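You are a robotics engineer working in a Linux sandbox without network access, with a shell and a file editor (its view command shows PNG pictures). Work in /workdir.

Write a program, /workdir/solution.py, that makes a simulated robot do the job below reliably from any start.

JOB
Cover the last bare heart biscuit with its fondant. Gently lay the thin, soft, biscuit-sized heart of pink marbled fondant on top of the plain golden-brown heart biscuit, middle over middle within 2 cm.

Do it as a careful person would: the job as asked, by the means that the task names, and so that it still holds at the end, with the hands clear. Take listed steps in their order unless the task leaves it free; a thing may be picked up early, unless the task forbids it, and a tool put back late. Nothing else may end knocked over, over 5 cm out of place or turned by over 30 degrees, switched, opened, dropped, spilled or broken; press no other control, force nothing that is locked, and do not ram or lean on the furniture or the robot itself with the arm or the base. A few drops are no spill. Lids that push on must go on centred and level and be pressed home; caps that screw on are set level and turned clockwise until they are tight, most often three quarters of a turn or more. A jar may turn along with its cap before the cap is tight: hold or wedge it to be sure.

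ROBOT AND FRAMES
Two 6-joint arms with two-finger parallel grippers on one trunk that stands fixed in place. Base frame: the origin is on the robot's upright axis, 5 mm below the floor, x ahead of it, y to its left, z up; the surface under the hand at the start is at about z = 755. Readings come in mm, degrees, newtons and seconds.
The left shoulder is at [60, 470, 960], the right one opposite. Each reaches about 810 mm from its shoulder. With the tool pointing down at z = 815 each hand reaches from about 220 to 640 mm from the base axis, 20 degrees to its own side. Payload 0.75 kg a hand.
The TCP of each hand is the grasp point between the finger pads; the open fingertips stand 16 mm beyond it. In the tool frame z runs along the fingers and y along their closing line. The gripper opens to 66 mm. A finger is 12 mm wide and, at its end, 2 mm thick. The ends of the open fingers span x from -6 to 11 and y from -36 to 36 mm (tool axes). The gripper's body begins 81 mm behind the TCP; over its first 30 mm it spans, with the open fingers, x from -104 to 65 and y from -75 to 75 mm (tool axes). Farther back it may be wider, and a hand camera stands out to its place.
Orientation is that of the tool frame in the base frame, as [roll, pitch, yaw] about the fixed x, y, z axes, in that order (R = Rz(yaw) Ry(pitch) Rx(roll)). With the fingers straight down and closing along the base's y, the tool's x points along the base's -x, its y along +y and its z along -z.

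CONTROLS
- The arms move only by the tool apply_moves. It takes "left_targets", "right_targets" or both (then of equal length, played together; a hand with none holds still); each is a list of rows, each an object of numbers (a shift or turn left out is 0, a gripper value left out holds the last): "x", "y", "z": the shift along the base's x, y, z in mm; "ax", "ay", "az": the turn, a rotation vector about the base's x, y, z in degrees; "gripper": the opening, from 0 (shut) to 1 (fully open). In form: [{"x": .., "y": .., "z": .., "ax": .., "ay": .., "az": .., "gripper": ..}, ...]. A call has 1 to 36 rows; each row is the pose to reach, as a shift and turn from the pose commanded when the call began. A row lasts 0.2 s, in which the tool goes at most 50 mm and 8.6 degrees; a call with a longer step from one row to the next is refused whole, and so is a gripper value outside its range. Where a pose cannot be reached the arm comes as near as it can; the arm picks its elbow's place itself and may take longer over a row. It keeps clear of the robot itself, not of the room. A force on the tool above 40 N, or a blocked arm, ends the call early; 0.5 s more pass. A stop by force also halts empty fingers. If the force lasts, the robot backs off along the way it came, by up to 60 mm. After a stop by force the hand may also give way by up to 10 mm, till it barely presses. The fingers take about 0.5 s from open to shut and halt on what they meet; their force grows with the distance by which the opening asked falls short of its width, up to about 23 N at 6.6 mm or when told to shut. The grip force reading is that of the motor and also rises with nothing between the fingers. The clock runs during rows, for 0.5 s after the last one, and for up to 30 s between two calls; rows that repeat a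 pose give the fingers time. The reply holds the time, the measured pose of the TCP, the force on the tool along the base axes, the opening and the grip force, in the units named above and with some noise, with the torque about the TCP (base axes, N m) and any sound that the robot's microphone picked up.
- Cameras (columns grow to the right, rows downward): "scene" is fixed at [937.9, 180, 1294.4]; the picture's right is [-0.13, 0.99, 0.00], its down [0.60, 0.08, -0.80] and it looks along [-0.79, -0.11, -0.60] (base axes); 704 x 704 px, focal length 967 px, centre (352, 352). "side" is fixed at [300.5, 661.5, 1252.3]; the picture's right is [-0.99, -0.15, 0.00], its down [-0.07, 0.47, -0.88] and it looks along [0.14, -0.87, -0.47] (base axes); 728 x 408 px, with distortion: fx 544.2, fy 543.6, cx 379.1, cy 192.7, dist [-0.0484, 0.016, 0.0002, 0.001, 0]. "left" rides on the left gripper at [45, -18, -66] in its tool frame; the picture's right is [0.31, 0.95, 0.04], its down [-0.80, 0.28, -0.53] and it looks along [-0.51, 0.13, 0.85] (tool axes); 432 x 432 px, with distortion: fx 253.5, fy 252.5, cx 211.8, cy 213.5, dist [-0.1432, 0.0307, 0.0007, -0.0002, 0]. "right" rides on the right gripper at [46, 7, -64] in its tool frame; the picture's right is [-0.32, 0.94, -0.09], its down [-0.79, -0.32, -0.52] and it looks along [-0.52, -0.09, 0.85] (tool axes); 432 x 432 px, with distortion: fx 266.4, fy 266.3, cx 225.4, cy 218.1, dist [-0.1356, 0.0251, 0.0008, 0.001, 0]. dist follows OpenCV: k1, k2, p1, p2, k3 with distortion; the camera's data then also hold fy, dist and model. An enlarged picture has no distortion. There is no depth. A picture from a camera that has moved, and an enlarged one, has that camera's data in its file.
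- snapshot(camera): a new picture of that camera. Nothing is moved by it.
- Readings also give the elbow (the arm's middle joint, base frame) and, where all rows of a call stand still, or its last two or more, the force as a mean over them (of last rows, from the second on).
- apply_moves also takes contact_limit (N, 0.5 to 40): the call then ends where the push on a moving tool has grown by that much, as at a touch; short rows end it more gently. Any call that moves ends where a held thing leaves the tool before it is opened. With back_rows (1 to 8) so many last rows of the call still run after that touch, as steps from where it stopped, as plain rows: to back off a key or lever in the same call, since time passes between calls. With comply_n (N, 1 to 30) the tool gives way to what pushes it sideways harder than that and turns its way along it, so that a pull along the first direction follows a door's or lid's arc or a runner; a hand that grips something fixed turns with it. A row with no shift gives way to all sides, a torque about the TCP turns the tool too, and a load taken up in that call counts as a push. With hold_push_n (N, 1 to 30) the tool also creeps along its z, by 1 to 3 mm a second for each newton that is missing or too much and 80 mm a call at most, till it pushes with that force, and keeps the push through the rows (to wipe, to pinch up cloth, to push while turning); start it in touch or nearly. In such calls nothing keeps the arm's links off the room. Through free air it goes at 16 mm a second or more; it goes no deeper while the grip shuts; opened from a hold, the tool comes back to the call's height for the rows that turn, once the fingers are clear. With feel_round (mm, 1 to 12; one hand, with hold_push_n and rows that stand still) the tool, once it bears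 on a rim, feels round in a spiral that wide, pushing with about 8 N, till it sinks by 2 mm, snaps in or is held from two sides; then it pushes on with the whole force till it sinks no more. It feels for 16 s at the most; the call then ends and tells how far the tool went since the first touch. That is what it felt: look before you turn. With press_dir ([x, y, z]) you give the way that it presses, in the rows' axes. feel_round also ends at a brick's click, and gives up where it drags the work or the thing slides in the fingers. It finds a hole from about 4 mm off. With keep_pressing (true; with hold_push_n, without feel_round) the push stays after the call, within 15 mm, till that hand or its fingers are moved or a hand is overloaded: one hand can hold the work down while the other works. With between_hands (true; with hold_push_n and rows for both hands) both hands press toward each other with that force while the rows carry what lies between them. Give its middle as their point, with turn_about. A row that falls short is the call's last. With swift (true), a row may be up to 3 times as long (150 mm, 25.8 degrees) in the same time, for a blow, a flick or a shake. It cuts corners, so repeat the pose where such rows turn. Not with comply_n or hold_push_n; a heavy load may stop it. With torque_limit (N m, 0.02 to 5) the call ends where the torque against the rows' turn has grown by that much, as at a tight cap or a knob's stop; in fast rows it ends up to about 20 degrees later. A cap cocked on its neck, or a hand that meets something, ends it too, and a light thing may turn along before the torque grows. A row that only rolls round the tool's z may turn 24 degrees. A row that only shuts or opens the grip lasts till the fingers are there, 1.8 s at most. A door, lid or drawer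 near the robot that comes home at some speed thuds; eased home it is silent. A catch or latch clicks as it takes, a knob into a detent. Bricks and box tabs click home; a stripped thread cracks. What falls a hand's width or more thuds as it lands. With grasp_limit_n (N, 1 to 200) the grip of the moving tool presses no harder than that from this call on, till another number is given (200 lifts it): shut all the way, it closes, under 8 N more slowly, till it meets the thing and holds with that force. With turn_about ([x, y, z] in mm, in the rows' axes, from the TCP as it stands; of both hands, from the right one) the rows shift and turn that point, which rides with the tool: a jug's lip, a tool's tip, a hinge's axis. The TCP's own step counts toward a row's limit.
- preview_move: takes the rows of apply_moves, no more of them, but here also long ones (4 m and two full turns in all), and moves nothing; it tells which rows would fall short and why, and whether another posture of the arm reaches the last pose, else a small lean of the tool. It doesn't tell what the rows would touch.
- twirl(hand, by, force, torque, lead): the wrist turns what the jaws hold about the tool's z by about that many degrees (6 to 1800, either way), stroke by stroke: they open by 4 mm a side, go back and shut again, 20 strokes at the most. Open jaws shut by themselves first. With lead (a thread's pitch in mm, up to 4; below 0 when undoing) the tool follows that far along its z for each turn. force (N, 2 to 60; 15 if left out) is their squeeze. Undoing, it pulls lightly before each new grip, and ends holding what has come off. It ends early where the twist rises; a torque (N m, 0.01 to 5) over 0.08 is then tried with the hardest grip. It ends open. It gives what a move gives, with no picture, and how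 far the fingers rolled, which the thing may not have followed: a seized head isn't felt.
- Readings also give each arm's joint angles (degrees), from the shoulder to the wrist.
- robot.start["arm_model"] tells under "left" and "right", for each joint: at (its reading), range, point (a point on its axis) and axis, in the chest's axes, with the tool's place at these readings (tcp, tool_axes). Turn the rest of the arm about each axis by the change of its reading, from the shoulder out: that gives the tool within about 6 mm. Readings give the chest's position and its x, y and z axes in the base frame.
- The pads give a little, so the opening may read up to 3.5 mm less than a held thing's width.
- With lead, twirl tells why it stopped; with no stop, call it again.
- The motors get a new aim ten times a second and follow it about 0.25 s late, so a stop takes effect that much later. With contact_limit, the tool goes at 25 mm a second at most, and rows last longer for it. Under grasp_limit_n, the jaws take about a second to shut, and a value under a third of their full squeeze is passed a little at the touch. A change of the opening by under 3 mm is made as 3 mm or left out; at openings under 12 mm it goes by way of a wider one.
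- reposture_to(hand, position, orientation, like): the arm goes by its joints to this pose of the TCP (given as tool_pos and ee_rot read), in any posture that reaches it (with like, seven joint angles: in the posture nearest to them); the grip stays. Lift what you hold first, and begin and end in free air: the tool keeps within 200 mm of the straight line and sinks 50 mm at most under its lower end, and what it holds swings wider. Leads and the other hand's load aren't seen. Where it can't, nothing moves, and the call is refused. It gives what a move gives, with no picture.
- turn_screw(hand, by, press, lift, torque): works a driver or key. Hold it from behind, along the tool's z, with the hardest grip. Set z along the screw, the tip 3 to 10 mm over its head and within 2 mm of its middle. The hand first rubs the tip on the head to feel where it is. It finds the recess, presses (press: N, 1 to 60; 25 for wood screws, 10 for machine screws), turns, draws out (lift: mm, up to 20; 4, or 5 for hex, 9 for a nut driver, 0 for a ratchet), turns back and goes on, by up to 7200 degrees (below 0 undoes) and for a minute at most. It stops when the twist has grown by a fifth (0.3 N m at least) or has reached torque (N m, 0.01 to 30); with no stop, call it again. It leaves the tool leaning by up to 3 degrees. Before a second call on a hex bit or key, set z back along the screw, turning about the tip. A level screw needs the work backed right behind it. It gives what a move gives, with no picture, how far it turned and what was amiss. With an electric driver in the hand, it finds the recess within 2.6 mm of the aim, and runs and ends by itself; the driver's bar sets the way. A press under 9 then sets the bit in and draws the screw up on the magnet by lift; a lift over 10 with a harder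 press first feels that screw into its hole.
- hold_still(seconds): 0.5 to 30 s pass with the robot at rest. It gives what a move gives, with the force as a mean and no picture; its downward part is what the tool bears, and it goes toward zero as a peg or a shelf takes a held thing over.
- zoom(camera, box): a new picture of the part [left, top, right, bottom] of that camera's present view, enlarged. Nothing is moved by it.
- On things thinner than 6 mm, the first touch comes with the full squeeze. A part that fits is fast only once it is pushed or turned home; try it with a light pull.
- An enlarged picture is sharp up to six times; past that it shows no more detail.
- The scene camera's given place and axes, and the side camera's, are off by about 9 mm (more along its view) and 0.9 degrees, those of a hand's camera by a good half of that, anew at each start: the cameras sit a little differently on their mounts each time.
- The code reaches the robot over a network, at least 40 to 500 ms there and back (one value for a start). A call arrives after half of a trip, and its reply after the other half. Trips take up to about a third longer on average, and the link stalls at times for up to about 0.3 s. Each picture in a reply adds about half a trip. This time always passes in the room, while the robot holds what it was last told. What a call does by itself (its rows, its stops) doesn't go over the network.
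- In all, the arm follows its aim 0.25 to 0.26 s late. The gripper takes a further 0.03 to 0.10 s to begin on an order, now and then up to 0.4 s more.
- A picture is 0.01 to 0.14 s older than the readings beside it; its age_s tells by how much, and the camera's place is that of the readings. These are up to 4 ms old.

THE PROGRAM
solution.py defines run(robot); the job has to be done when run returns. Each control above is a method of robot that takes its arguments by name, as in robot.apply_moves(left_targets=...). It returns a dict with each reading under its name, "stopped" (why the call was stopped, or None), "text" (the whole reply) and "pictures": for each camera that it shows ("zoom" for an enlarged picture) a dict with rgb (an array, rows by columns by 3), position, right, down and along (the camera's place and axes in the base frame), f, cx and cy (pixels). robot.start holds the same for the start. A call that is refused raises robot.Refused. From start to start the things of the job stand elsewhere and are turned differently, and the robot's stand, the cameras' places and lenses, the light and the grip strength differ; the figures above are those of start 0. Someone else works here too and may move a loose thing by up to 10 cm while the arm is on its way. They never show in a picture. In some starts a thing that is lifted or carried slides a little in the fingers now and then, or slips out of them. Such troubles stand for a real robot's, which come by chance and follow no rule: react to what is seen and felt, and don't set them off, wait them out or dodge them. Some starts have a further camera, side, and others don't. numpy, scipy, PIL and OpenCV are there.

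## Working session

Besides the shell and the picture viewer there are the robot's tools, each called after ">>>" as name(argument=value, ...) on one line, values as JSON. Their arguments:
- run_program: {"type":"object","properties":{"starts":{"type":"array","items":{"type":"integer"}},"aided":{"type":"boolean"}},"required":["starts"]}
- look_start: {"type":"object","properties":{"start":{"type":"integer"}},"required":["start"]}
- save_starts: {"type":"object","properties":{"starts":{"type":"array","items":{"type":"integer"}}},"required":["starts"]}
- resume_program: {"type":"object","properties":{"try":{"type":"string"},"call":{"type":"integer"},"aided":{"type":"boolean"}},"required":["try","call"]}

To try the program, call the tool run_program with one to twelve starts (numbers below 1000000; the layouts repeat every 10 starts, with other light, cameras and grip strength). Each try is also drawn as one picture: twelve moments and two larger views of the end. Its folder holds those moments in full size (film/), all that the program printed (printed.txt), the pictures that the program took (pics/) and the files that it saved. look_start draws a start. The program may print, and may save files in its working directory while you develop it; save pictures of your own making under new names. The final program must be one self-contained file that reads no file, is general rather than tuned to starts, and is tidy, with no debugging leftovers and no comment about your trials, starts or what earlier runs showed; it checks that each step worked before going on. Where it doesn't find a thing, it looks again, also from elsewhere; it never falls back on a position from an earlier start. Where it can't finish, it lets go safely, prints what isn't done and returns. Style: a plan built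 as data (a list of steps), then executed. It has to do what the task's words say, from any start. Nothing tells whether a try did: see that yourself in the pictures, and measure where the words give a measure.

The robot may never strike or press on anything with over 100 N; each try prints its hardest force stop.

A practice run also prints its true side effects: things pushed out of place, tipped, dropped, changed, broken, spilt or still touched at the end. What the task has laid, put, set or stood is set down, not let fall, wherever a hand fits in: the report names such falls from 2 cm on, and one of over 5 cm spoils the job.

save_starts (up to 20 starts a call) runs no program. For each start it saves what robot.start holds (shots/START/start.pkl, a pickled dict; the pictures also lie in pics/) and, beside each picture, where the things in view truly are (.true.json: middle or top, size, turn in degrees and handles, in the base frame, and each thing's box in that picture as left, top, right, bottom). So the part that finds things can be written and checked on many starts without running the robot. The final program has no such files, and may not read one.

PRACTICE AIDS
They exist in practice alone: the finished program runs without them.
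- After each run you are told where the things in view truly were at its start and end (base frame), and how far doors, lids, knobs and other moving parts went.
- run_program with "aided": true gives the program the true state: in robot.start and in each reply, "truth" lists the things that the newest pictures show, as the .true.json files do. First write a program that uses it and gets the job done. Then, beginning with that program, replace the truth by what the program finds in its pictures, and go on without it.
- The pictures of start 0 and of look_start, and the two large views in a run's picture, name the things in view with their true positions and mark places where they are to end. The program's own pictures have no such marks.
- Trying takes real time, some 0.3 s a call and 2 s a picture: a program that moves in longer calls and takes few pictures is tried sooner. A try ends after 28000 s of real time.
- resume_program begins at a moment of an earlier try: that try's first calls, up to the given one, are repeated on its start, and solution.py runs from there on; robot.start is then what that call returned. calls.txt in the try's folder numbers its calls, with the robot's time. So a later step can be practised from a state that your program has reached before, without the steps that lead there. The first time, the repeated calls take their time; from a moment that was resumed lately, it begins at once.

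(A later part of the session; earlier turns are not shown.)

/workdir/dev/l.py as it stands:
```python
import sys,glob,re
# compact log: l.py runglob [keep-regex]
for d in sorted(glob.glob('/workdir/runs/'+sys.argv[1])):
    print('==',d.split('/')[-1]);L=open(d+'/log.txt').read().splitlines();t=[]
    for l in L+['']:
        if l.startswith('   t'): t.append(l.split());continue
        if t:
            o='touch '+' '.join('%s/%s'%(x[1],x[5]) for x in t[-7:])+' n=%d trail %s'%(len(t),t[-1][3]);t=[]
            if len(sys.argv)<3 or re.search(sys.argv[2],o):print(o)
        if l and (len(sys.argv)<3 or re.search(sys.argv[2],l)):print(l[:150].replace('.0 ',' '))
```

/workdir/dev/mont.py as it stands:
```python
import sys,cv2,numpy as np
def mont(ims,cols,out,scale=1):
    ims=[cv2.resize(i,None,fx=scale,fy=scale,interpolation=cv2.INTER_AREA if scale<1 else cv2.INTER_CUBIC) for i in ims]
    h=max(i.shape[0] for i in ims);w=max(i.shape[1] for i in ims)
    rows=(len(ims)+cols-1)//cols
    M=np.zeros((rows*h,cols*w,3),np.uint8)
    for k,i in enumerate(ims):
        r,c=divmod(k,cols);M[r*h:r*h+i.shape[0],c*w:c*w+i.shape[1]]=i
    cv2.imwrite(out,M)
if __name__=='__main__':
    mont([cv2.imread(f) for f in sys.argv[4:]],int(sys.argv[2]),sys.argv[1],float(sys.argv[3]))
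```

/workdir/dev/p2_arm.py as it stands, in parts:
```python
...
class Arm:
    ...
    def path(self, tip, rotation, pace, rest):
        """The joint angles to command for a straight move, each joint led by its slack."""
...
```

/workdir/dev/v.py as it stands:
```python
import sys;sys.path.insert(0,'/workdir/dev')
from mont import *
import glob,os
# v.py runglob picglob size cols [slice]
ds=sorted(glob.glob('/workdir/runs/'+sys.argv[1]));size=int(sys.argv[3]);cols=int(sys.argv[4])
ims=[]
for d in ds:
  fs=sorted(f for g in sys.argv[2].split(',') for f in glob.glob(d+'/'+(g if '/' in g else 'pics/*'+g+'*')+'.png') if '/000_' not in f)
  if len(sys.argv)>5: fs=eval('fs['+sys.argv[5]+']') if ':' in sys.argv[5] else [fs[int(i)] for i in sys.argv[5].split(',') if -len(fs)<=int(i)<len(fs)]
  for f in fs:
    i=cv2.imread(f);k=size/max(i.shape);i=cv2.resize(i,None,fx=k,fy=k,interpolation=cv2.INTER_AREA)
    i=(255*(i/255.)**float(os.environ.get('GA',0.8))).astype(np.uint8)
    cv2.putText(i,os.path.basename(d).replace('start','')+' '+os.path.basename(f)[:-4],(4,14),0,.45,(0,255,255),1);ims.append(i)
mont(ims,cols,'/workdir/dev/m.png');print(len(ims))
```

```bash
cd /workdir && python3 dev/l.py '017_start1[17]' 'pinched|SPY|RESULT|askew|>>|track|^B|up|touch|STOP|holds' | cut -c1-140 | head -120
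```

```text
== 017_start11
touch 3.8/6.2 3.3/7.1 3.1/7.3 2.7/8.5 2.7/6.6 2.4/7.9 2.1/8.7 n=13 trail 7.8
pinched [-3.6 4.3 -0.0] 0.00 lean 39.6 twist 136.0
SPY lifted TRUE ((575 -3 788.0) 801 776.0)(503 31 761.0) tip [584.8 6.3 791.4]
holds 0.00
holds 0.00
holds 0.42
B ([505.3 37.4 758.3] -167.4 0.83 0.94 [-4.6 11.8 -0.1]) [5.2 0.1 5.5]
askew 0 tilt 0 lean 39.6 roll -4.8
SPY rolled [2 -2.7 3.2] TRUE ((501 32 787.0) 807 777.0)(503 31 761.0) tip [504.3 37.1 797.6]
holds 0.54
track [7.5 9 0.0] 0.63 0.02
touch 5.5/7.0 4.1/8.1 3.1/8.1 2.1/8.6 1.5/9.3 1.4/9.6 1.3/10.8 n=15 trail 5.3
SPY down [2.8 -0.5 1.3] TRUE ((513 43 769.0) 779 770.0)(504 31 761.0) tip [519.7 42.2 762.2]
SPY open TRUE ((517 46 769.0) 779 769.0)(504 31 761.0) tip [520.8 41.6 762.1]
   up [-1.8 5.7 2.2]
   up [-1.9 -2.4 9.4]
   up [-0.2 -0.4 16.4]
   up [0.4 -0.1 25.4]
SPY off TRUE ((517 51 768.0) 778 769.0)(504 31 761.0) tip [520.2 42.1 787.6]
RESULT miss 26.1 [21.5 14.7 2.5] shift [-0.8 2.2 0.0] 0.69 0.02 yaw 115.2 agree 0.46 area 1590.2
>> Couldn't check that it lies middle over middle: the fondant isn't middle over middle on the biscuit
touch 9.3/5.0 8.7/5.3 8.3/5.3 7.9/5.5 7.2/6.4 7.0/6.6 6.6/7.4 n=9 trail 4.8
pinched [-6 -0.2 0.0] 0.00 lean 12.9 twist -101.3
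SPY lifted TRUE ((517 50 793.0) 801 787.0)(503 31 761.0) tip [524.7 57.8 794.1]
holds 0.01
holds 0.01
holds 0.00
B ([504.3 36.7 759.3] -168.2 0.81 0.96 [-8.5 -9.7 0.9]) [1 -2.1 -1.0]
askew 0 tilt 16 lean 22.3 roll 120.4
SPY rolled [1.9 -0.8 11.0] TRUE ((492 38 799.0) 810 786.0)(503 31 761.0) tip [492.4 41.5 805.8]
holds 0.04
track [0.8 -3 0.0] 0.63 0.00
touch 8.4/5.2 8.4/4.9 7.5/5.4 7.4/5.8 7.5/5.8 7.1/6.7 6.3/7.8 n=11 trail 6.7
SPY down [2.2 -2.5 6.3] TRUE ((504 25 768.0) 776 765.0)(503 31 761.0) tip [504.9 25.6 767.6]
SPY open TRUE ((504 25 768.0) 774 765.0)(503 31 761.0) tip [505.9 22.8 768.3]
   up [-2.6 2.1 1.7]
   up [-1.5 3.7 7.5]
   up [0.1 -1.6 15.5]
STOP [-1.4 -0.6 -7.8] stopped in row 3 (left hand): the force on the tool passed its limit at 40 N (the readings are from after the stop); t
   up [-0 0.7 23.9]
SPY off TRUE ((504 28 784.0) 796 774.0)(501 35 761.0) tip [504.9 26.3 791.5]
>> Couldn't check that it lies middle over middle: the fondant isn't seen on the biscuit
touch 7.6/4.5 7.7/4.3 7.7/5.1 7.2/5.6 6.8/5.8 6.3/6.1 6.0/6.5 n=14 trail 7.1
pinched [-7.9 2.1 0.0] 0.00 lean 11.4 twist -178.7
SPY lifted TRUE ((490 48 787.0) 798 776.0)(501 35 761.0) tip [497 52.2 795.3]
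holds 0.00
holds 0.00
holds 0.00
B ([502.7 38.9 757.0] -166.1 0.81 0.96 [-2.3 5.1 -1.4]) [0.5 -1.6 0.6]
askew 0 tilt 0 lean 11.4 roll 38.5
SPY rolled [2.2 -2.8 -0.8] TRUE ((508 22 780.0) 795 768.0)(501 35 761.0) tip [507.6 23.2 792.9]
holds 0.00
track [0.8 -0.8 0.0] 0.66 0.00
STOP [-0.4 -0.1 0.7] stopped in row 5 (left hand): the force on the tool passed its limit at 40 N (the readings are from after the stop); th
touch 9.0/5.5 7.1/6.0 6.9/5.8 6.3/6.5 6.4/6.8 6.2/7.9 5.8/8.2 n=10 trail 4.5
SPY down [-0.6 -1.3 5.8] TRUE ((505 30 767.0) 774 765.0)(501 35 761.0) tip [508.3 30.8 766.0]
SPY open TRUE ((508 28 767.0) 773 765.0)(501 35 761.0) tip [509.4 29.3 765.9]
   up [-0.5 -0.2 1.9]
   up [0.5 -0.5 13.8]
STOP [0.2 -0.3 -8.1] stopped in row 3 (left hand): the force on the tool passed its limit at 40 N (the readings are from after the stop); th
   up [-1.3 -0.6 20.6]
   up [1.3 0.4 27.6]
SPY off TRUE ((507 29 768.0) 773 765.0)(501 35 761.0) tip [509.6 31.2 793.6]
STOP [3.1 -1.9 -7.0] stopped in row 4 (left hand): the force on the tool passed its limit at 40 N (the readings are from after the stop); th
STOP [-2.4 3.2 -13.3] stopped in row 3 (left hand): the force on the tool passed its limit at 40 N (the readings are from after the stop); t
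RESULT miss 11.9 [7.9 -8.9 2.5] shift [0.8 1.5 0.0] 0.45 0.00 yaw 145 agree 0.26 area 2087.0
STOP [-0.1 -1.5 -57.8] stopped in row 4 (left hand): the force on the tool passed its limit at 40 N (the readings are from after the stop); 
STOP [-1.3 0.2 -53.0] stopped in row 4 (left hand): the force on the tool passed its limit at 40 N (the readings are from after the stop); t
>> Done: the fondant lies on the biscuit.
== 017_start17
touch -5.6/5.6 -8.1/4.2 -8.1/4.1 -8.1/5.0 -8.0/5.6 -8.4/7.0 -8.7/8.9 n=16 trail 4.9
pinched [-0.9 1.6 0.0] 1.40 lean 30.3 twist 81.1
SPY lifted TRUE ((586 -37 795.0) 813 775.0)(491 -16 766.0) tip [578.7 -42.5 805.4]
holds 0.33
holds 0.33
holds 0.47
B ([493.3 -28.3 777.4] -17.3 0.81 0.94 [-3.9 -22 10.9]) [0.6 3.1 7.6]
askew 0 tilt 32 lean 7.7 roll -119.9
SPY rolled [-2.5 -2.2 -5.5] TRUE ((459 -26 791.0) 817 777.0)(496 -20 766.0) tip [469.3 -33.3 802.4]
holds 0.23
track [10.5 9.8 0.0] 0.92 0.00
touch -7.7/0.8 -7.8/0.9 -7.9/1.9 -8.1/2.1 -8.3/2.6 -7.2/1.1 -7.3/2.8 n=12 trail 7.2
SPY down [-2.6 0.5 -7.3] TRUE ((481 -16 771.0) 782 769.0)(496 -20 766.0) tip [500.8 -16.3 767.2]
SPY open TRUE ((481 -20 771.0) 781 769.0)(496 -20 766.0) tip [503.1 -18.6 769.4]
   up [3.2 7.7 30.5]
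SPY off TRUE ((479 -1.00 790.0) 810 772.0)(496 -20 766.0) tip [504 -8.6 797.7]
RESULT miss 50.5 [-27.6 -42.3 2.5] shift [0 -1.5 0.0] 0.96 0.01 yaw 155.9 agree 0.44 area 988.0
>> Couldn't check that it lies middle over middle: the fondant isn't middle over middle on the biscuit
>> Couldn't sight the fondant: the fondant doesn't stay in one place
touch -5.5/5.3 -5.7/5.4 -6.9/6.6 -7.2/6.8 -7.7/6.9 -8.0/8.1 -8.1/9.7 n=24 trail 5.3
pinched [1.5 -7.7 0.0] 0.00 lean 10.9 twist 59.7
SPY lifted TRUE ((474 -92 790.0) 805 770.0)(496 -20 766.0) tip [474.7 -99.9 799.6]
holds 0.00
holds 0.00
holds 0.00
B ([498.7 -32.1 776.8] -4.1 0.97 0.91 [-5 -13.5 10.3]) [0.7 -2.8 -0.4]
askew 0 tilt 20 lean 9.2 roll -153.6
SPY rolled [1.8 1.7 -0.8] TRUE ((466 -47 789.0) 809 765.0)(496 -20 766.0) tip [477.1 -41.7 806.9]
holds 0.13
track [0.8 16.5 0.0] 1.00 -0.00
SPY rolled [2.4 0.9 2.8] TRUE ((466 -33 793.0) 813 772.0)(496 -20 766.0) tip [478.4 -26 810.5]
holds 0.22
track [2.2 0 0.0] 1.00 0.00
touch -0.2/5.2 -1.1/5.5 -1.3/5.5 -2.5/6.0 -3.4/6.1 -3.7/6.2 -3.5/6.7 n=15 trail 5.6
SPY down [0.9 0.2 -3.5] TRUE ((488 -31 774.0) 789 769.0)(496 -20 766.0) tip [509.1 -19.9 770.6]
SPY open TRUE ((488 -33 775.0) 788 769.0)(496 -20 766.0) tip [508.8 -20.1 770.0]
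   up [2 2.3 11.2]
STOP [-0.8 -1.4 -14.5] stopped in row 4 (right hand): the force on the tool passed its limit at 40 N (the readings are from after the stop);
   up [0.7 0.3 15.3]
   up [-1.8 -2.4 18.0]
   up [1.6 0.7 30.5]
SPY off TRUE ((488 -33 774.0) 788 770.0)(496 -20 766.0) tip [510.8 -19.1 801.1]
RESULT miss 18.1 [-8.5 -16 2.5] shift [0 0 0.0] 0.47 0.00 yaw -73.3 agree 0.38 area 1917.8
>> Couldn't check that it lies middle over middle: the fondant isn't middle over middle on the biscuit
>> Not done: choose a hand; sight the fondant; pinch the fondant; lift the fondant; sight the biscuit; line the fondant up with the biscuit;
```

```bash
cd /workdir && python3 dev/v.py '017_*' zoom 220 6 0,1,2,3,4,-1
```

```text
42
```

View /workdir/dev/m.png

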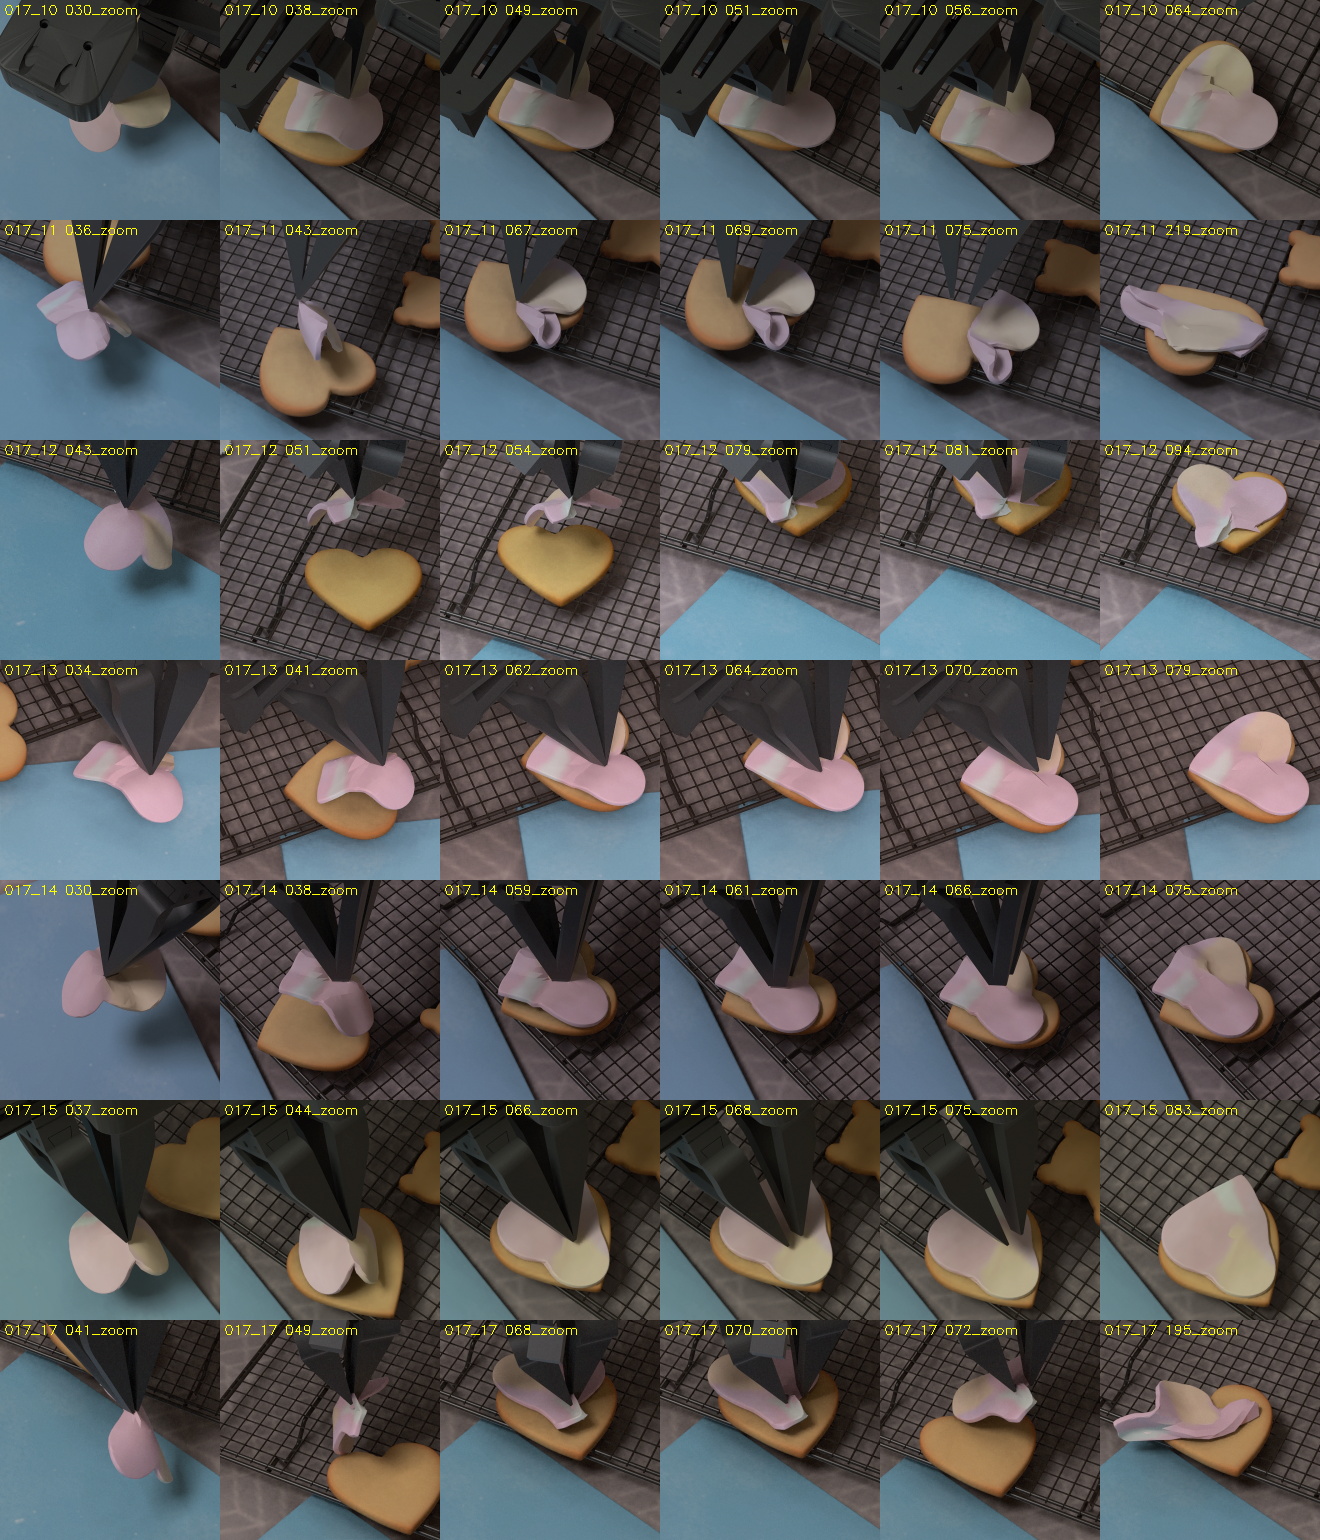

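```bash
cd /workdir && cat dev/mont.py; cat dev/t_plan.py; ls runs | awk -F_ '{print $1}' | uniq -c | tr '\n' ' '; python3 - <<'E'
import sys;sys.path.insert(0,'dev')
from mont import *
ims=[]
for s in range(10,20):
    i=cv2.imread(f'shots/{s}/pics/000_scene.png')[230:640,40:640]
    i=cv2.resize(i,None,fx=.62,fy=.62,interpolation=cv2.INTER_AREA);cv2.putText(i,str(s),(4,14),0,.5,(0,255,255),1);ims.append(i)
mont(ims,4,'dev/m.png')
E
```

```text
import sys,cv2,numpy as np
def mont(ims,cols,out,scale=1):
    ims=[cv2.resize(i,None,fx=scale,fy=scale,interpolation=cv2.INTER_AREA if scale<1 else cv2.INTER_CUBIC) for i in ims]
    h=max(i.shape[0] for i in ims);w=max(i.shape[1] for i in ims)
    rows=(len(ims)+cols-1)//cols
    M=np.zeros((rows*h,cols*w,3),np.uint8)
    for k,i in enumerate(ims):
        r,c=divmod(k,cols);M[r*h:r*h+i.shape[0],c*w:c*w+i.shape[1]]=i
    cv2.imwrite(out,M)
if __name__=='__main__':
    mont([cv2.imread(f) for f in sys.argv[4:]],int(sys.argv[2]),sys.argv[1],float(sys.argv[3]))
import json,pickle,sys,time
exec(open('dev/p1_vision.py').read()+open('dev/p2_arm.py').read()+open('dev/p3_job.py').read())
np.set_printoptions(precision=0,suppress=True)
def log(*a):
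    if a[0]=='askew':print(*[round(x) if not isinstance(x,str) else x for x in a],end=' ')
class R:
    def snapshot(s,camera): return s.start
for i in range(10):
    r=R();r.start=pickle.load(open(f'shots/{i}/start.pkl','rb'))
    j=Job(r);j.survey();j.park=lambda a:0;j.choose_hand();a=j.arm
    R0=j.posture(a,j.fondant.middle,10);j.hold=Hold(j.fondant.middle,R0,j.fondant.yaw,0)
    a.rotation=j.posture(a,j.biscuit.middle);a.tip=j.biscuit.middle;a.joints=a.inverse(a.tip-a.rotation@TIP,a.rotation,a.joints)
    print(i,a.hand,round(np.degrees(np.arccos(-R0[2,2]))),end=' ');t=time.time();Q=j.laying_rotation()
    print(a.inverse(a.tip-Q@TIP,Q,a.joints+np.eye(6)[5]*a.split(a.tip,Q)[1]),'closing z %.2f'%Q[2,1],'%.1fs'%(time.time()-t))
      1 002       1 003       1 004       1 005       3 006       2 007       6 008       3 009       4 010       4 011       6 012       7 013       6 014       1 015       1 016       7 017 
```

View /workdir/dev/m.png

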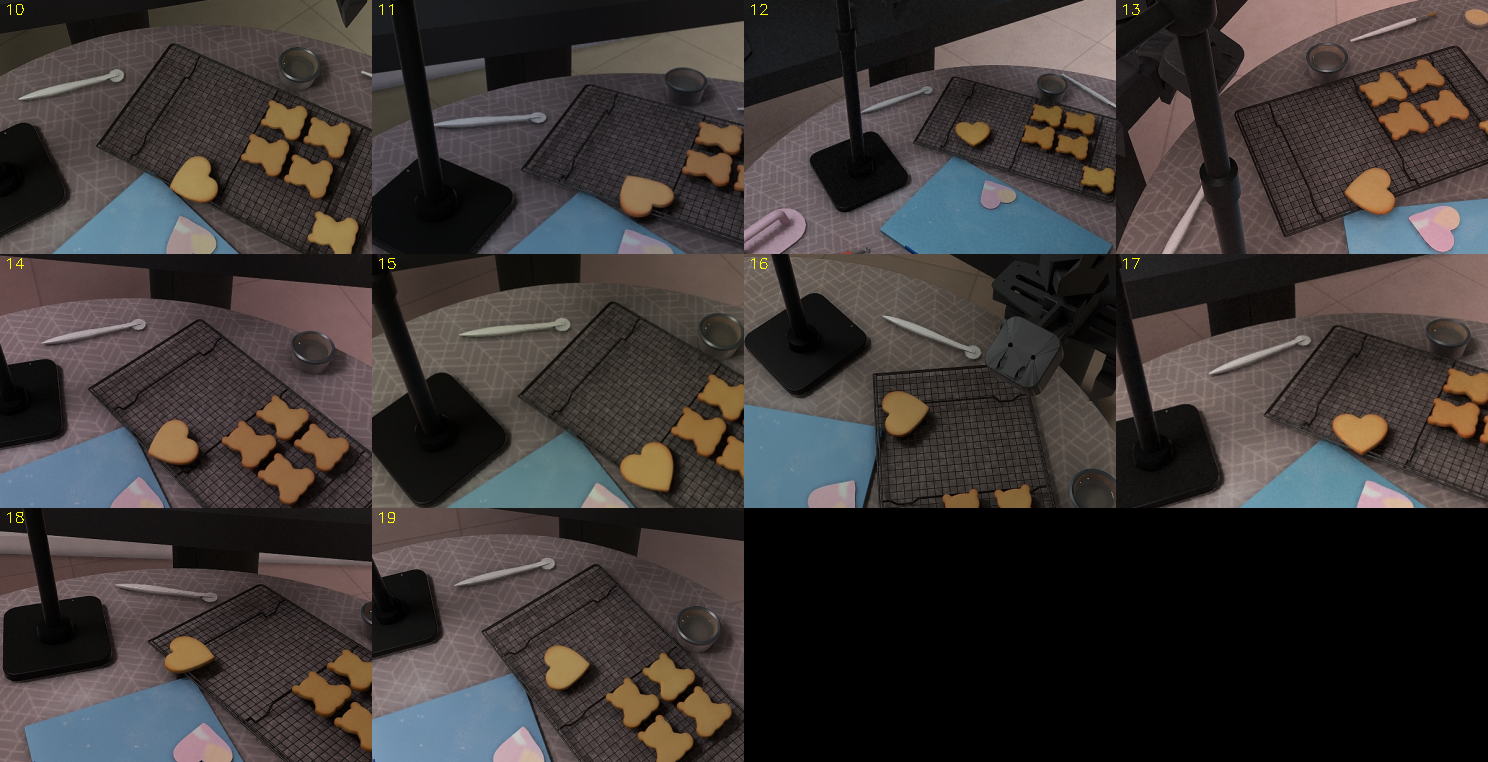

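```bash
cd /workdir && python3 dev/t_plan.py 2>&1 | tail -12; for d in runs/01[0-7]_*; do echo -n "$(basename $d) "; grep -h -E '^SET|pinched' $d/log.txt | head -2 | cut -c1-90 | tr '\n' ' '; grep -h -m1 RESULT $d/log.txt | awk '{printf "miss %s area %s", $3, $NF}'; echo " fails $(grep -c "Couldn" $d/log.txt)"; done
```

```text
0 left 14 askew 0 tilt 0 lean 14 roll -92 [  46.   57.   49.  -14.   76. -100.] closing z 0.00 0.0s
1 left 34 askew 0 tilt 0 lean 34 roll -5 [ 46.  48.  75. -10.  24. -15.] closing z 0.00 0.0s
2 right 22 askew 0 tilt 8 lean 16 roll -94 [  42.   58.   48.   15.   82. -102.] closing z 0.08 0.0s
3 left 26 askew 0 tilt 0 lean 26 roll -28 [ 50.  51.  66. -21.  44. -47.] closing z 0.00 0.0s
4 left 34 askew -10 tilt 24 lean 27 roll -112 [  52.   64.   39.  -28.   73. -131.] closing z -0.33 0.0s
5 right 42 askew 160 tilt 4 lean 44 roll 18 [ 47.  64.  47. -28.  31.  46.] closing z 0.06 0.1s
6 left 30 askew 0 tilt 0 lean 30 roll 30 [45. 49. 69. 28. 40. 56.] closing z 0.00 0.0s
7 right 30 askew 0 tilt 36 lean 11 roll -135 [  45.   60.   44.    4.   65. -138.] closing z -0.17 0.0s
8 left 14 askew 0 tilt 0 lean 14 roll 87 [45. 58. 48. 14. 75. 96.] closing z 0.00 0.0s
9 right 24 askew 0 tilt 12 lean 17 roll 98 [ 55.  61.  42. -17.  73. 109.] closing z 0.14 0.0s
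010_start18 pinched -3 [2.5 -0.9 0.0] 0.50 lean 15.9 twist 133.4 miss 7.6 area 2577.8 fails 0
010_start4 pinched 3 [-3.7 1.6 0.0] 0.00 lean 35.2 twist 135.5 pinched -6 [0.7 0.6 0.0] 0.00 lean 31.9 twist 138.7 miss 10.8 area 2707.5 fails 0
010_start5 pinched 15 [-3.6 -2.7 0.0] 0.00 lean 37.1 twist 67.3  fails 0
010_start7 pinched -6 [-4.3 -1.7 0.0] 0.00 lean 33.3 twist 70.9 pinched -3 [-4.5 -2.0 0.0] 0.00 lean 33.0 twist 67.2 miss 19.0 area 2956.5 fails 0
011_start18 pinched -90 [0.1 -0.7 0.0] 0.00 lean 15.3 twist 133.3 miss 2.4 area 2745.5 fails 0
011_start4 pinched 15 [0.8 -0.2 0.0] 0.00 lean 34.5 twist 135.8 miss 5.4 area 2581.8 fails 0
011_start5 pinched 18 [-5.5 -1.9 0.0] 0.00 lean 37.1 twist 67.1 miss 11.2 area 2541.0 fails 0
011_start7 pinched -75 [-2.4 4.3 0.0] 0.00 lean 32.8 twist 70.3 pinched 0.00 [-0.2 3.1 0.0] 0.20 lean 10.9 twist -27.4 miss 8.3 area 2123.5 fails 0
012_start1 pinched -48 [-0.8 4.4 0.0] 0.00 lean 41.2 twist 136.1 miss 8.9 area 2528.8 fails 0
012_start4 pinched 18 [-4.1 2.2 0.0] 0.00 lean 41.1 twist 136.1 pinched 0.00 [-3.3 5.1 0.0] 0.30 lean 21.3 twist -175.3 miss 13.4 area 2553.8 fails 0
012_start5 pinched 12 [-3.6 -3.5 0.0] 0.00 lean 43.1 twist 66.8 miss 9.7 area 2731.2 fails 0
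012_start6 pinched 51 [-4.8 2.4 0.0] 0.00 lean 47.6 twist 134.0 pinched 0.00 [3.6 -0.1 0.0] 0.00 lean 9.9 twist 1.86 miss 52.6 area 1726.2 fails 0
012_start7 pinched 9 [-2.2 0.3 0.0] 0.00 lean 38.4 twist 69.8 pinched 0.00 [2.3 -2.0 0.0] 0.00 lean 10.8 twist 24.5 miss 7.4 area 2644.2 fails 0
012_start9 pinched 6 [-4.1 -4.9 0.0] 1.70 lean 39.3 twist 80.9 miss 8.6 area 2590.5 fails 0
013_start1 SET {'PINCH': 26, 'RELEASE': 28, 'GAP': 3.5, 'BUDGET': 1} pinched 9 [-5.0 2.1 0.0] 4.1 lean 35.3 twist 135.8  fails 0
013_start11 SET {'PINCH': 32, 'RELEASE': 34, 'GAP': 6, 'BUDGET': 1} pinched 36 [-5.6 2.4 0.0] 6.2 lean 39.3 twist 136.0 miss 9.4 area 2516.8 fails 0
013_start14 SET {'PINCH': 32, 'RELEASE': 34, 'GAP': 6, 'BUDGET': 1} pinched 66 [0.5 -1.5 0.0] 5.8 lean 34.8 twist 135.8  fails 0
013_start17 SET {'PINCH': 32, 'RELEASE': 34, 'GAP': 6, 'BUDGET': 1} pinched 0.00 [-2.2 1.4 0.0] 6.2 lean 30.6 twist 80.8  fails 0
013_start4 SET {'PINCH': 26, 'RELEASE': 28, 'GAP': 3.5, 'BUDGET': 1} pinched 63 [-5.0 -0.5 0.0] 3.1 lean 35.4 twist 136.2 miss 3.9 area 2544.2 fails 0
013_start6 SET {'PINCH': 26, 'RELEASE': 28, 'GAP': 3.5, 'BUDGET': 1} pinched 48 [-1.8 -1.1 0.0] 3.4 lean 42.0 twist 133.0  fails 0
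013_start7 SET {'PINCH': 26, 'RELEASE': 28, 'GAP': 3.5, 'BUDGET': 1} pinched 9 [-1.1 1.5 0.0] 3.1 lean 34.7 twist 70.6 miss 4.2 area 2367.5 fails 0
014_start10 SET {'SMOOTH': True, 'MOST_FAILURES': 3} pinched [-0.5 1.9 0.0] 0.00 lean 18.9 twist 135.4 miss 7.5 area 2584.0 fails 0
014_start12 SET {'SMOOTH': True, 'MOST_FAILURES': 3} pinched [-1.3 3.9 0.0] 0.00 lean 26.0 twist 110.4 miss 15.7 area 2180.5 fails 1
014_start14 SET {'SMOOTH': True, 'MOST_FAILURES': 3} pinched [-0.7 3.5 -0.0] 0.00 lean 35.0 twist 136.1 miss 30.8 area 2497.8 fails 1
014_start16 SET {'SMOOTH': True, 'MOST_FAILURES': 3} pinched [-4.4 -3.8 -0.0] 0.00 lean 50.8 twist 76.5 miss 23.7 area 2470.8 fails 1
014_start17 SET {'SMOOTH': True, 'MOST_FAILURES': 3} pinched [-0.8 1.3 0.0] 0.10 lean 30.5 twist 80.8 miss 24.4 area 2394.8 fails 3
014_start19 SET {'SMOOTH': True, 'MOST_FAILURES': 3} pinched [-5.3 -3.4 -0.0] 0.00 lean 31.3 twist 80.5 miss 8.8 area 2545.2 fails 0
015_start17  fails 
016_start16  fails 
017_start10 SET {'MOST_FAILURES': 3} pinched [0.2 0.8 0.0] 0.00 lean 18.3 twist 135.8 miss 10.2 area 2933.0 fails 0
017_start11 SET {'MOST_FAILURES': 3} pinched [-3.6 4.3 -0.0] 0.00 lean 39.6 twist 136.0 miss 26.1 area 1590.2 fails 2
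017_start12 SET {'MOST_FAILURES': 3} pinched [-1.5 0.0 0.0] 0.00 lean 24.4 twist 110.1 miss 2.8 area 2757.2 fails 0
017_start13 SET {'MOST_FAILURES': 3} pinched [-3.2 1.8 0.0] 0.00 lean 32.4 twist 137.3 miss 7.2 area 2695.2 fails 0
017_start14 SET {'MOST_FAILURES': 3} pinched [-1.4 -2.0 -0.0] 0.00 lean 34.4 twist 135.8 miss 2.5 area 2462.8 fails 0
017_start15 SET {'MOST_FAILURES': 3} pinched [-4.5 -0.8 -0.0] 0.40 lean 41.4 twist 67.0 miss 2.0 area 2794.8 fails 0
017_start17 SET {'MOST_FAILURES': 3} pinched [-0.9 1.6 0.0] 1.40 lean 30.3 twist 81.1 miss 50.5 area 988.0 fails 3grep: runs/015_start17/log.txt: No such file or directory
grep: runs/015_start17/log.txt: No such file or directory
grep: runs/015_start17/log.txt: No such file or directory
grep: runs/016_start16/log.txt: No such file or directory
grep: runs/016_start16/log.txt: No such file or directory
grep: runs/016_start16/log.txt: No such file or directory
```

```bash
cd /workdir && python3 dev/v.py '01[234]_*' zoom 150 10 0,1,2,3,-1
```

```text
87
```

View /workdir/dev/m.png

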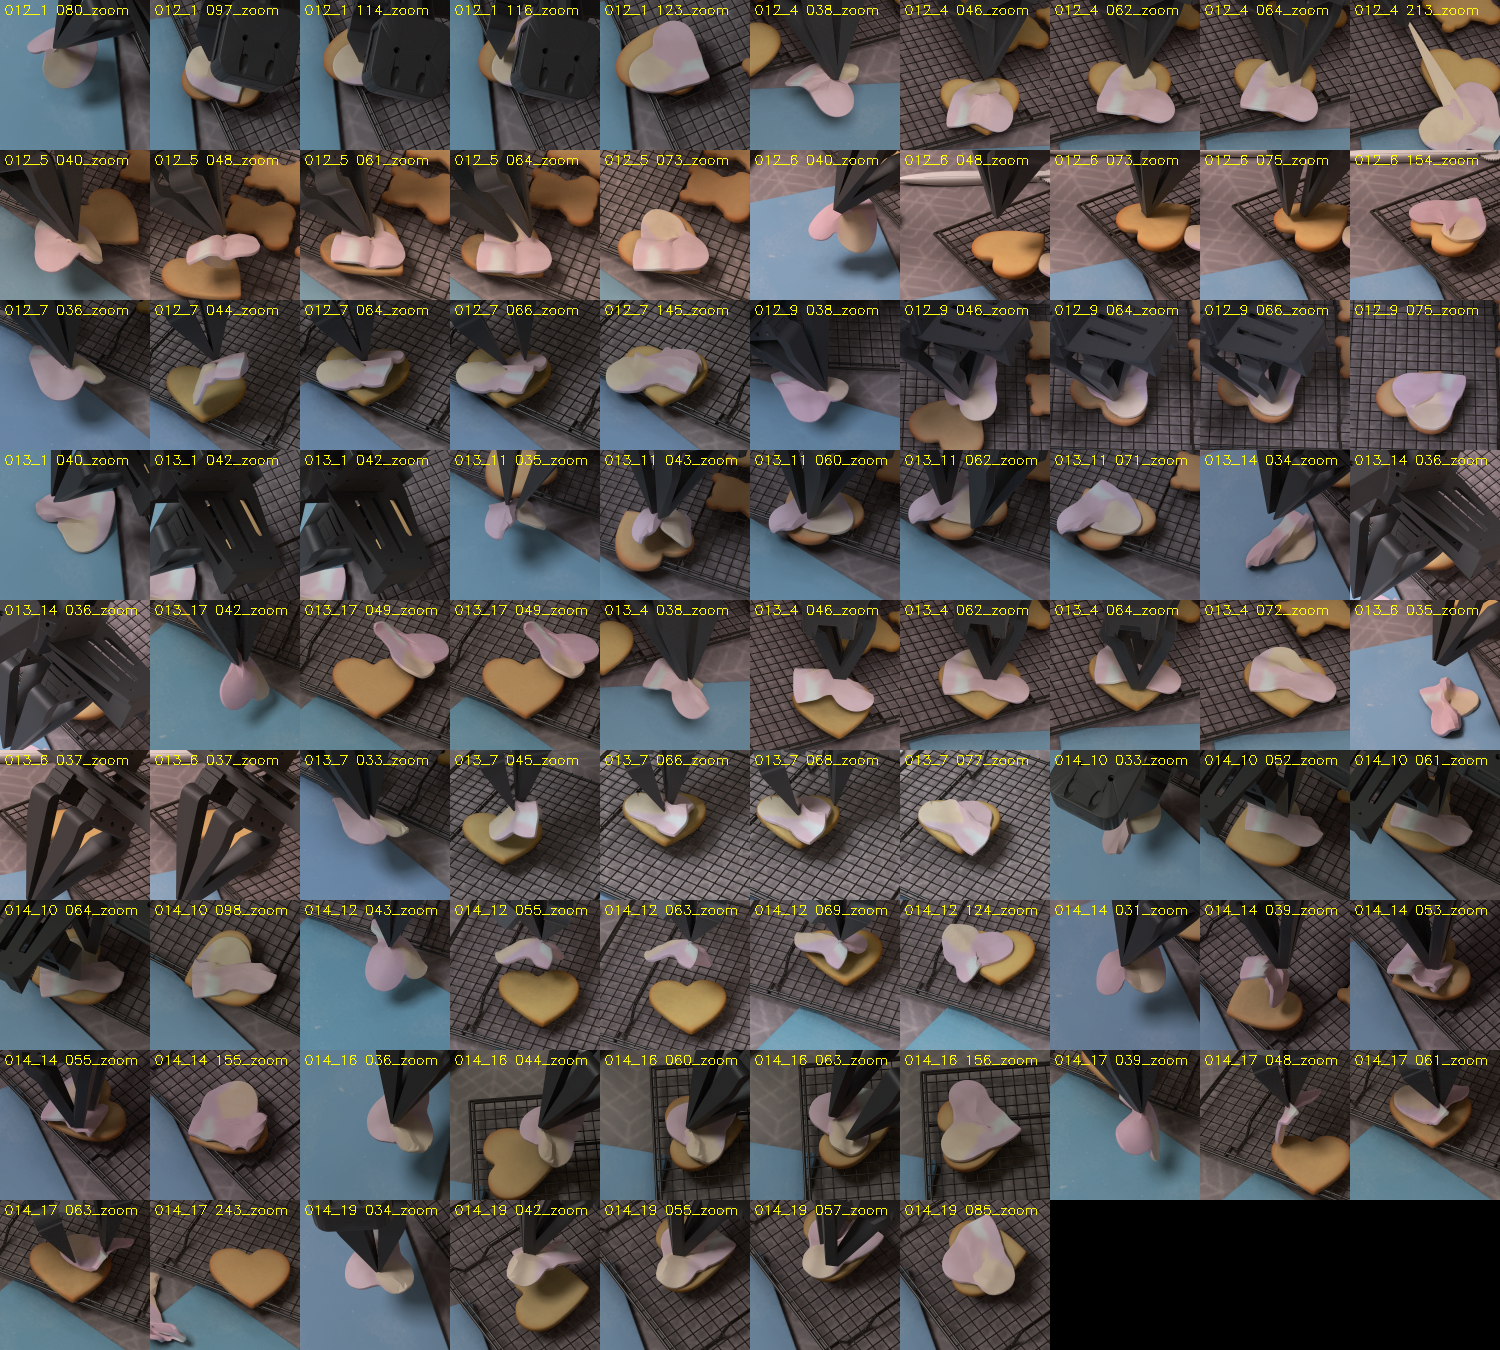

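```bash
cd /workdir && cat dev/r0.py dev/r1.py; sed -n 60,76p runs/017_start17/calls.txt | cut -c1-200; sed -n 48,66p runs/017_start17/moves.txt | cut -c1-170
```

```text
import numpy as np
def setup(robot):
    s=robot.start;h='left' if s['left_tool_pos'][2]<s['right_tool_pos'][2] else 'right'
    return h
def run(robot):
    r=robot.apply_moves(left_targets=[{}]);robot.start.update(r);h=setup(robot)
    p=robot.snapshot(camera='scene');v=p['pictures']['scene']
    T=lambda r,n:[x for x in r['truth'] if x['name']==n][0]
    P=np.array(T(p,'plain heart biscuit')['centre'])+[0,0,15];d=P-v['position']
    z=d@v['along'];u=v['cx']+v['f']*(d@v['right'])/z;w=v['cy']+v['f']*(d@v['down'])/z;k=60*v['f']/z
    def go(rows,tag='',spy=True,**o):
        r=robot.apply_moves(**{h+'_targets':rows},**o)
        if spy:
            q=robot.zoom(camera='scene',box=[int(u-k),int(w-k),int(u+k),int(w+k)])
            print(tag,np.round(r[h+'_tool_pos']),'w',r[h+'_width'],'Fz',r[h+'_force'][2],T(q,'fondant heart')['centre'],T(q,'fondant heart')['top_z'],T(q,'plain heart biscuit')['centre'][:2])
    script(go)
def script(go):
    go([{'gripper':8/66}]*5,'open8')
    for i in range(5): go([{'z':2*(j+1)} for j in range(5)],'up')
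    go([{}]*20,'wait')
60 84.7 s apply_moves
61 84.8 s snapshot
62 92.0 s apply_moves
63 92.3 s snapshot
64 92.5 s snapshot
65 92.8 s snapshot
66 93.0 s snapshot
67 97.2 s apply_moves
68 97.3 s snapshot
69 99.1 s apply_moves
70 100.9 s apply_moves
71 101.0 s snapshot
72 103.1 s apply_moves
73 103.2 s snapshot
74 104.9 s apply_moves
75 105.0 s snapshot
76 106.6 s apply_moves
r travel 30 [476.9 -62.4 873.5] F [19.6 20.2 -1.9] 28.2 q [43.1 57.0 0.3 67.6] lag [-1.9 -0.7 -0.9 0.2] --+--+ 16.0
r views_round 17 [415.3 -120.8 880.2] F [13.1 17.1 -2.6] 21.7 q [29.6 80.4 -18.3 66.9] lag [-1.5 -0.4 0.5 0.1] +-+-++ 16.0
r travel 5 [399.0 -57.5 877.9] F [-12.7 -19.9 -1.9] 23.7 q [38.1 66.1 -17.8 74.0] lag [1.0 -1.7 0.8 0.7] ++-+++ 16.0
r travel 6 [470.7 -97.6 856.2] F [-16.2 -15.5 0.8] 22.4 q [41.5 63.0 -8.1 69.2] lag [0.9 -1.5 0.5 0.4] -+-+-- 16.0
r travel 6 [472.6 -110.7 812.5] F [3.1 3.4 5.5] 7.2 q [45.4 64.4 -10.4 67.5] lag [1.2 -1.4 0.4 0.9] -++--+ 16.0
r travel 4 [480.1 -104.0 802.8] F [-15.3 -13.5 2.5] 20.6 q [47.1 63.3 -9.8 65.0] lag [1.4 -2.3 0.8 1.0] -+-+-- 16.0
r travel 4 [479.1 -109.1 814.1] F [-2.2 -2.1 -7.6] 8.2 q [47.0 61.1 -10.3 69.6] lag [-1.3 -1.8 0.6 0.7] ----++ 16.0
r travel 4 [475.8 -104.5 798.5] F [19.9 18.5 -4.9] 27.6 q [46.9 64.5 -9.5 64.3] lag [-1.4 -1.3 0.7 0.6] +-++-- 16.0
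r travel 4 [480.8 -108.3 814.5] F [-2.0 -0.1 3.5] 4.0 q [47.0 61.1 -10.4 69.2] lag [1.2 -1.9 0.6 0.9] -+--++ 16.0
r travel 4 [475.5 -103.6 800.3] F [19.5 19.0 -5.2] 27.7 q [46.8 64.3 -9.2 64.5] lag [-1.2 -1.5 0.4 0.7] +-++-- 16.0
r travel 4 [479.9 -108.4 813.7] F [-18.9 -18.2 -0.1] 26.2 q [46.8 61.6 -10.7 68.9] lag [1.4 -2.4 0.7 1.2] -+--++ 16.0
r travel 4 [470.2 -102.4 853.7] F [16.7 14.8 -4.6] 22.8 q [42.6 61.5 -9.0 71.9] lag [-1.6 -1.1 0.7 0.9] +-+++- 16.0
r travel 4 [473.9 -105.3 816.9] F [1.3 0.6 5.9] 6.1 q [45.7 63.0 -10.4 68.2] lag [1.1 -0.9 0.6 0.3] -++--+ 16.0
r travel 4 [474.8 -103.4 801.9] F [2.2 4.0 5.6] 7.2 q [46.2 65.0 -9.7 64.0] lag [1.5 -1.6 0.8 1.0] -+++-- 16.0
r descend 6 [472.5 -105.4 780.8] F [-1.4 -1.0 4.9] 5.2 q [47.6 66.7 -9.7 61.1] lag [1.5 -1.9 0.3 1.1] -++--+ 16.0
r descend 5 [473.9 -102.9 772.7] F [-14.3 -14.8 3.8] 21.0 q [48.8 66.1 -10.2 60.4] lag [1.3 -2.3 0.4 0.8] ++---+ 16.0
r descend 3 [474.0 -102.9 771.9] F [-13.8 -14.2 4.7] 20.4 q [48.9 66.1 -10.2 60.3] lag [1.3 -2.3 0.4 0.7] ++---+ 16.0
r descend 3 [473.9 -102.7 771.2] F [-13.4 -14.0 4.3] 19.9 q [49.0 66.1 -10.2 60.2] lag [1.4 -2.3 0.4 0.7] ++---+ 16.0
r descend 3 [473.9 -102.6 769.9] F [-14.1 -14.2 4.5] 20.5 q [49.1 66.1 -10.2 60.1] lag [1.4 -2.2 0.4 0.7] ++---+ 16.0
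```

```bash
cd /workdir && python3 dev/v.py '017_start17' zoom 370 4 0,1,2,3,4 && cp dev/m.png dev/m1.png && python3 dev/v.py '017_start17' right 370 4 2,3,5,6,7 && python3 - <<'E'
import cv2,numpy as np
a=cv2.imread('/workdir/dev/m1.png');b=cv2.imread('/workdir/dev/m.png')
t=[a[:370,i*370:(i+1)*370] for i in (0,2,3)]+[a[370:740,:370]]
u=[b[:370,i*370:(i+1)*370] for i in (0,1,3)]+[b[370:740,:370]]
cv2.imwrite('/workdir/dev/m.png',np.vstack([np.hstack(t),np.hstack(u)]))
E
```

```text
5
5
```

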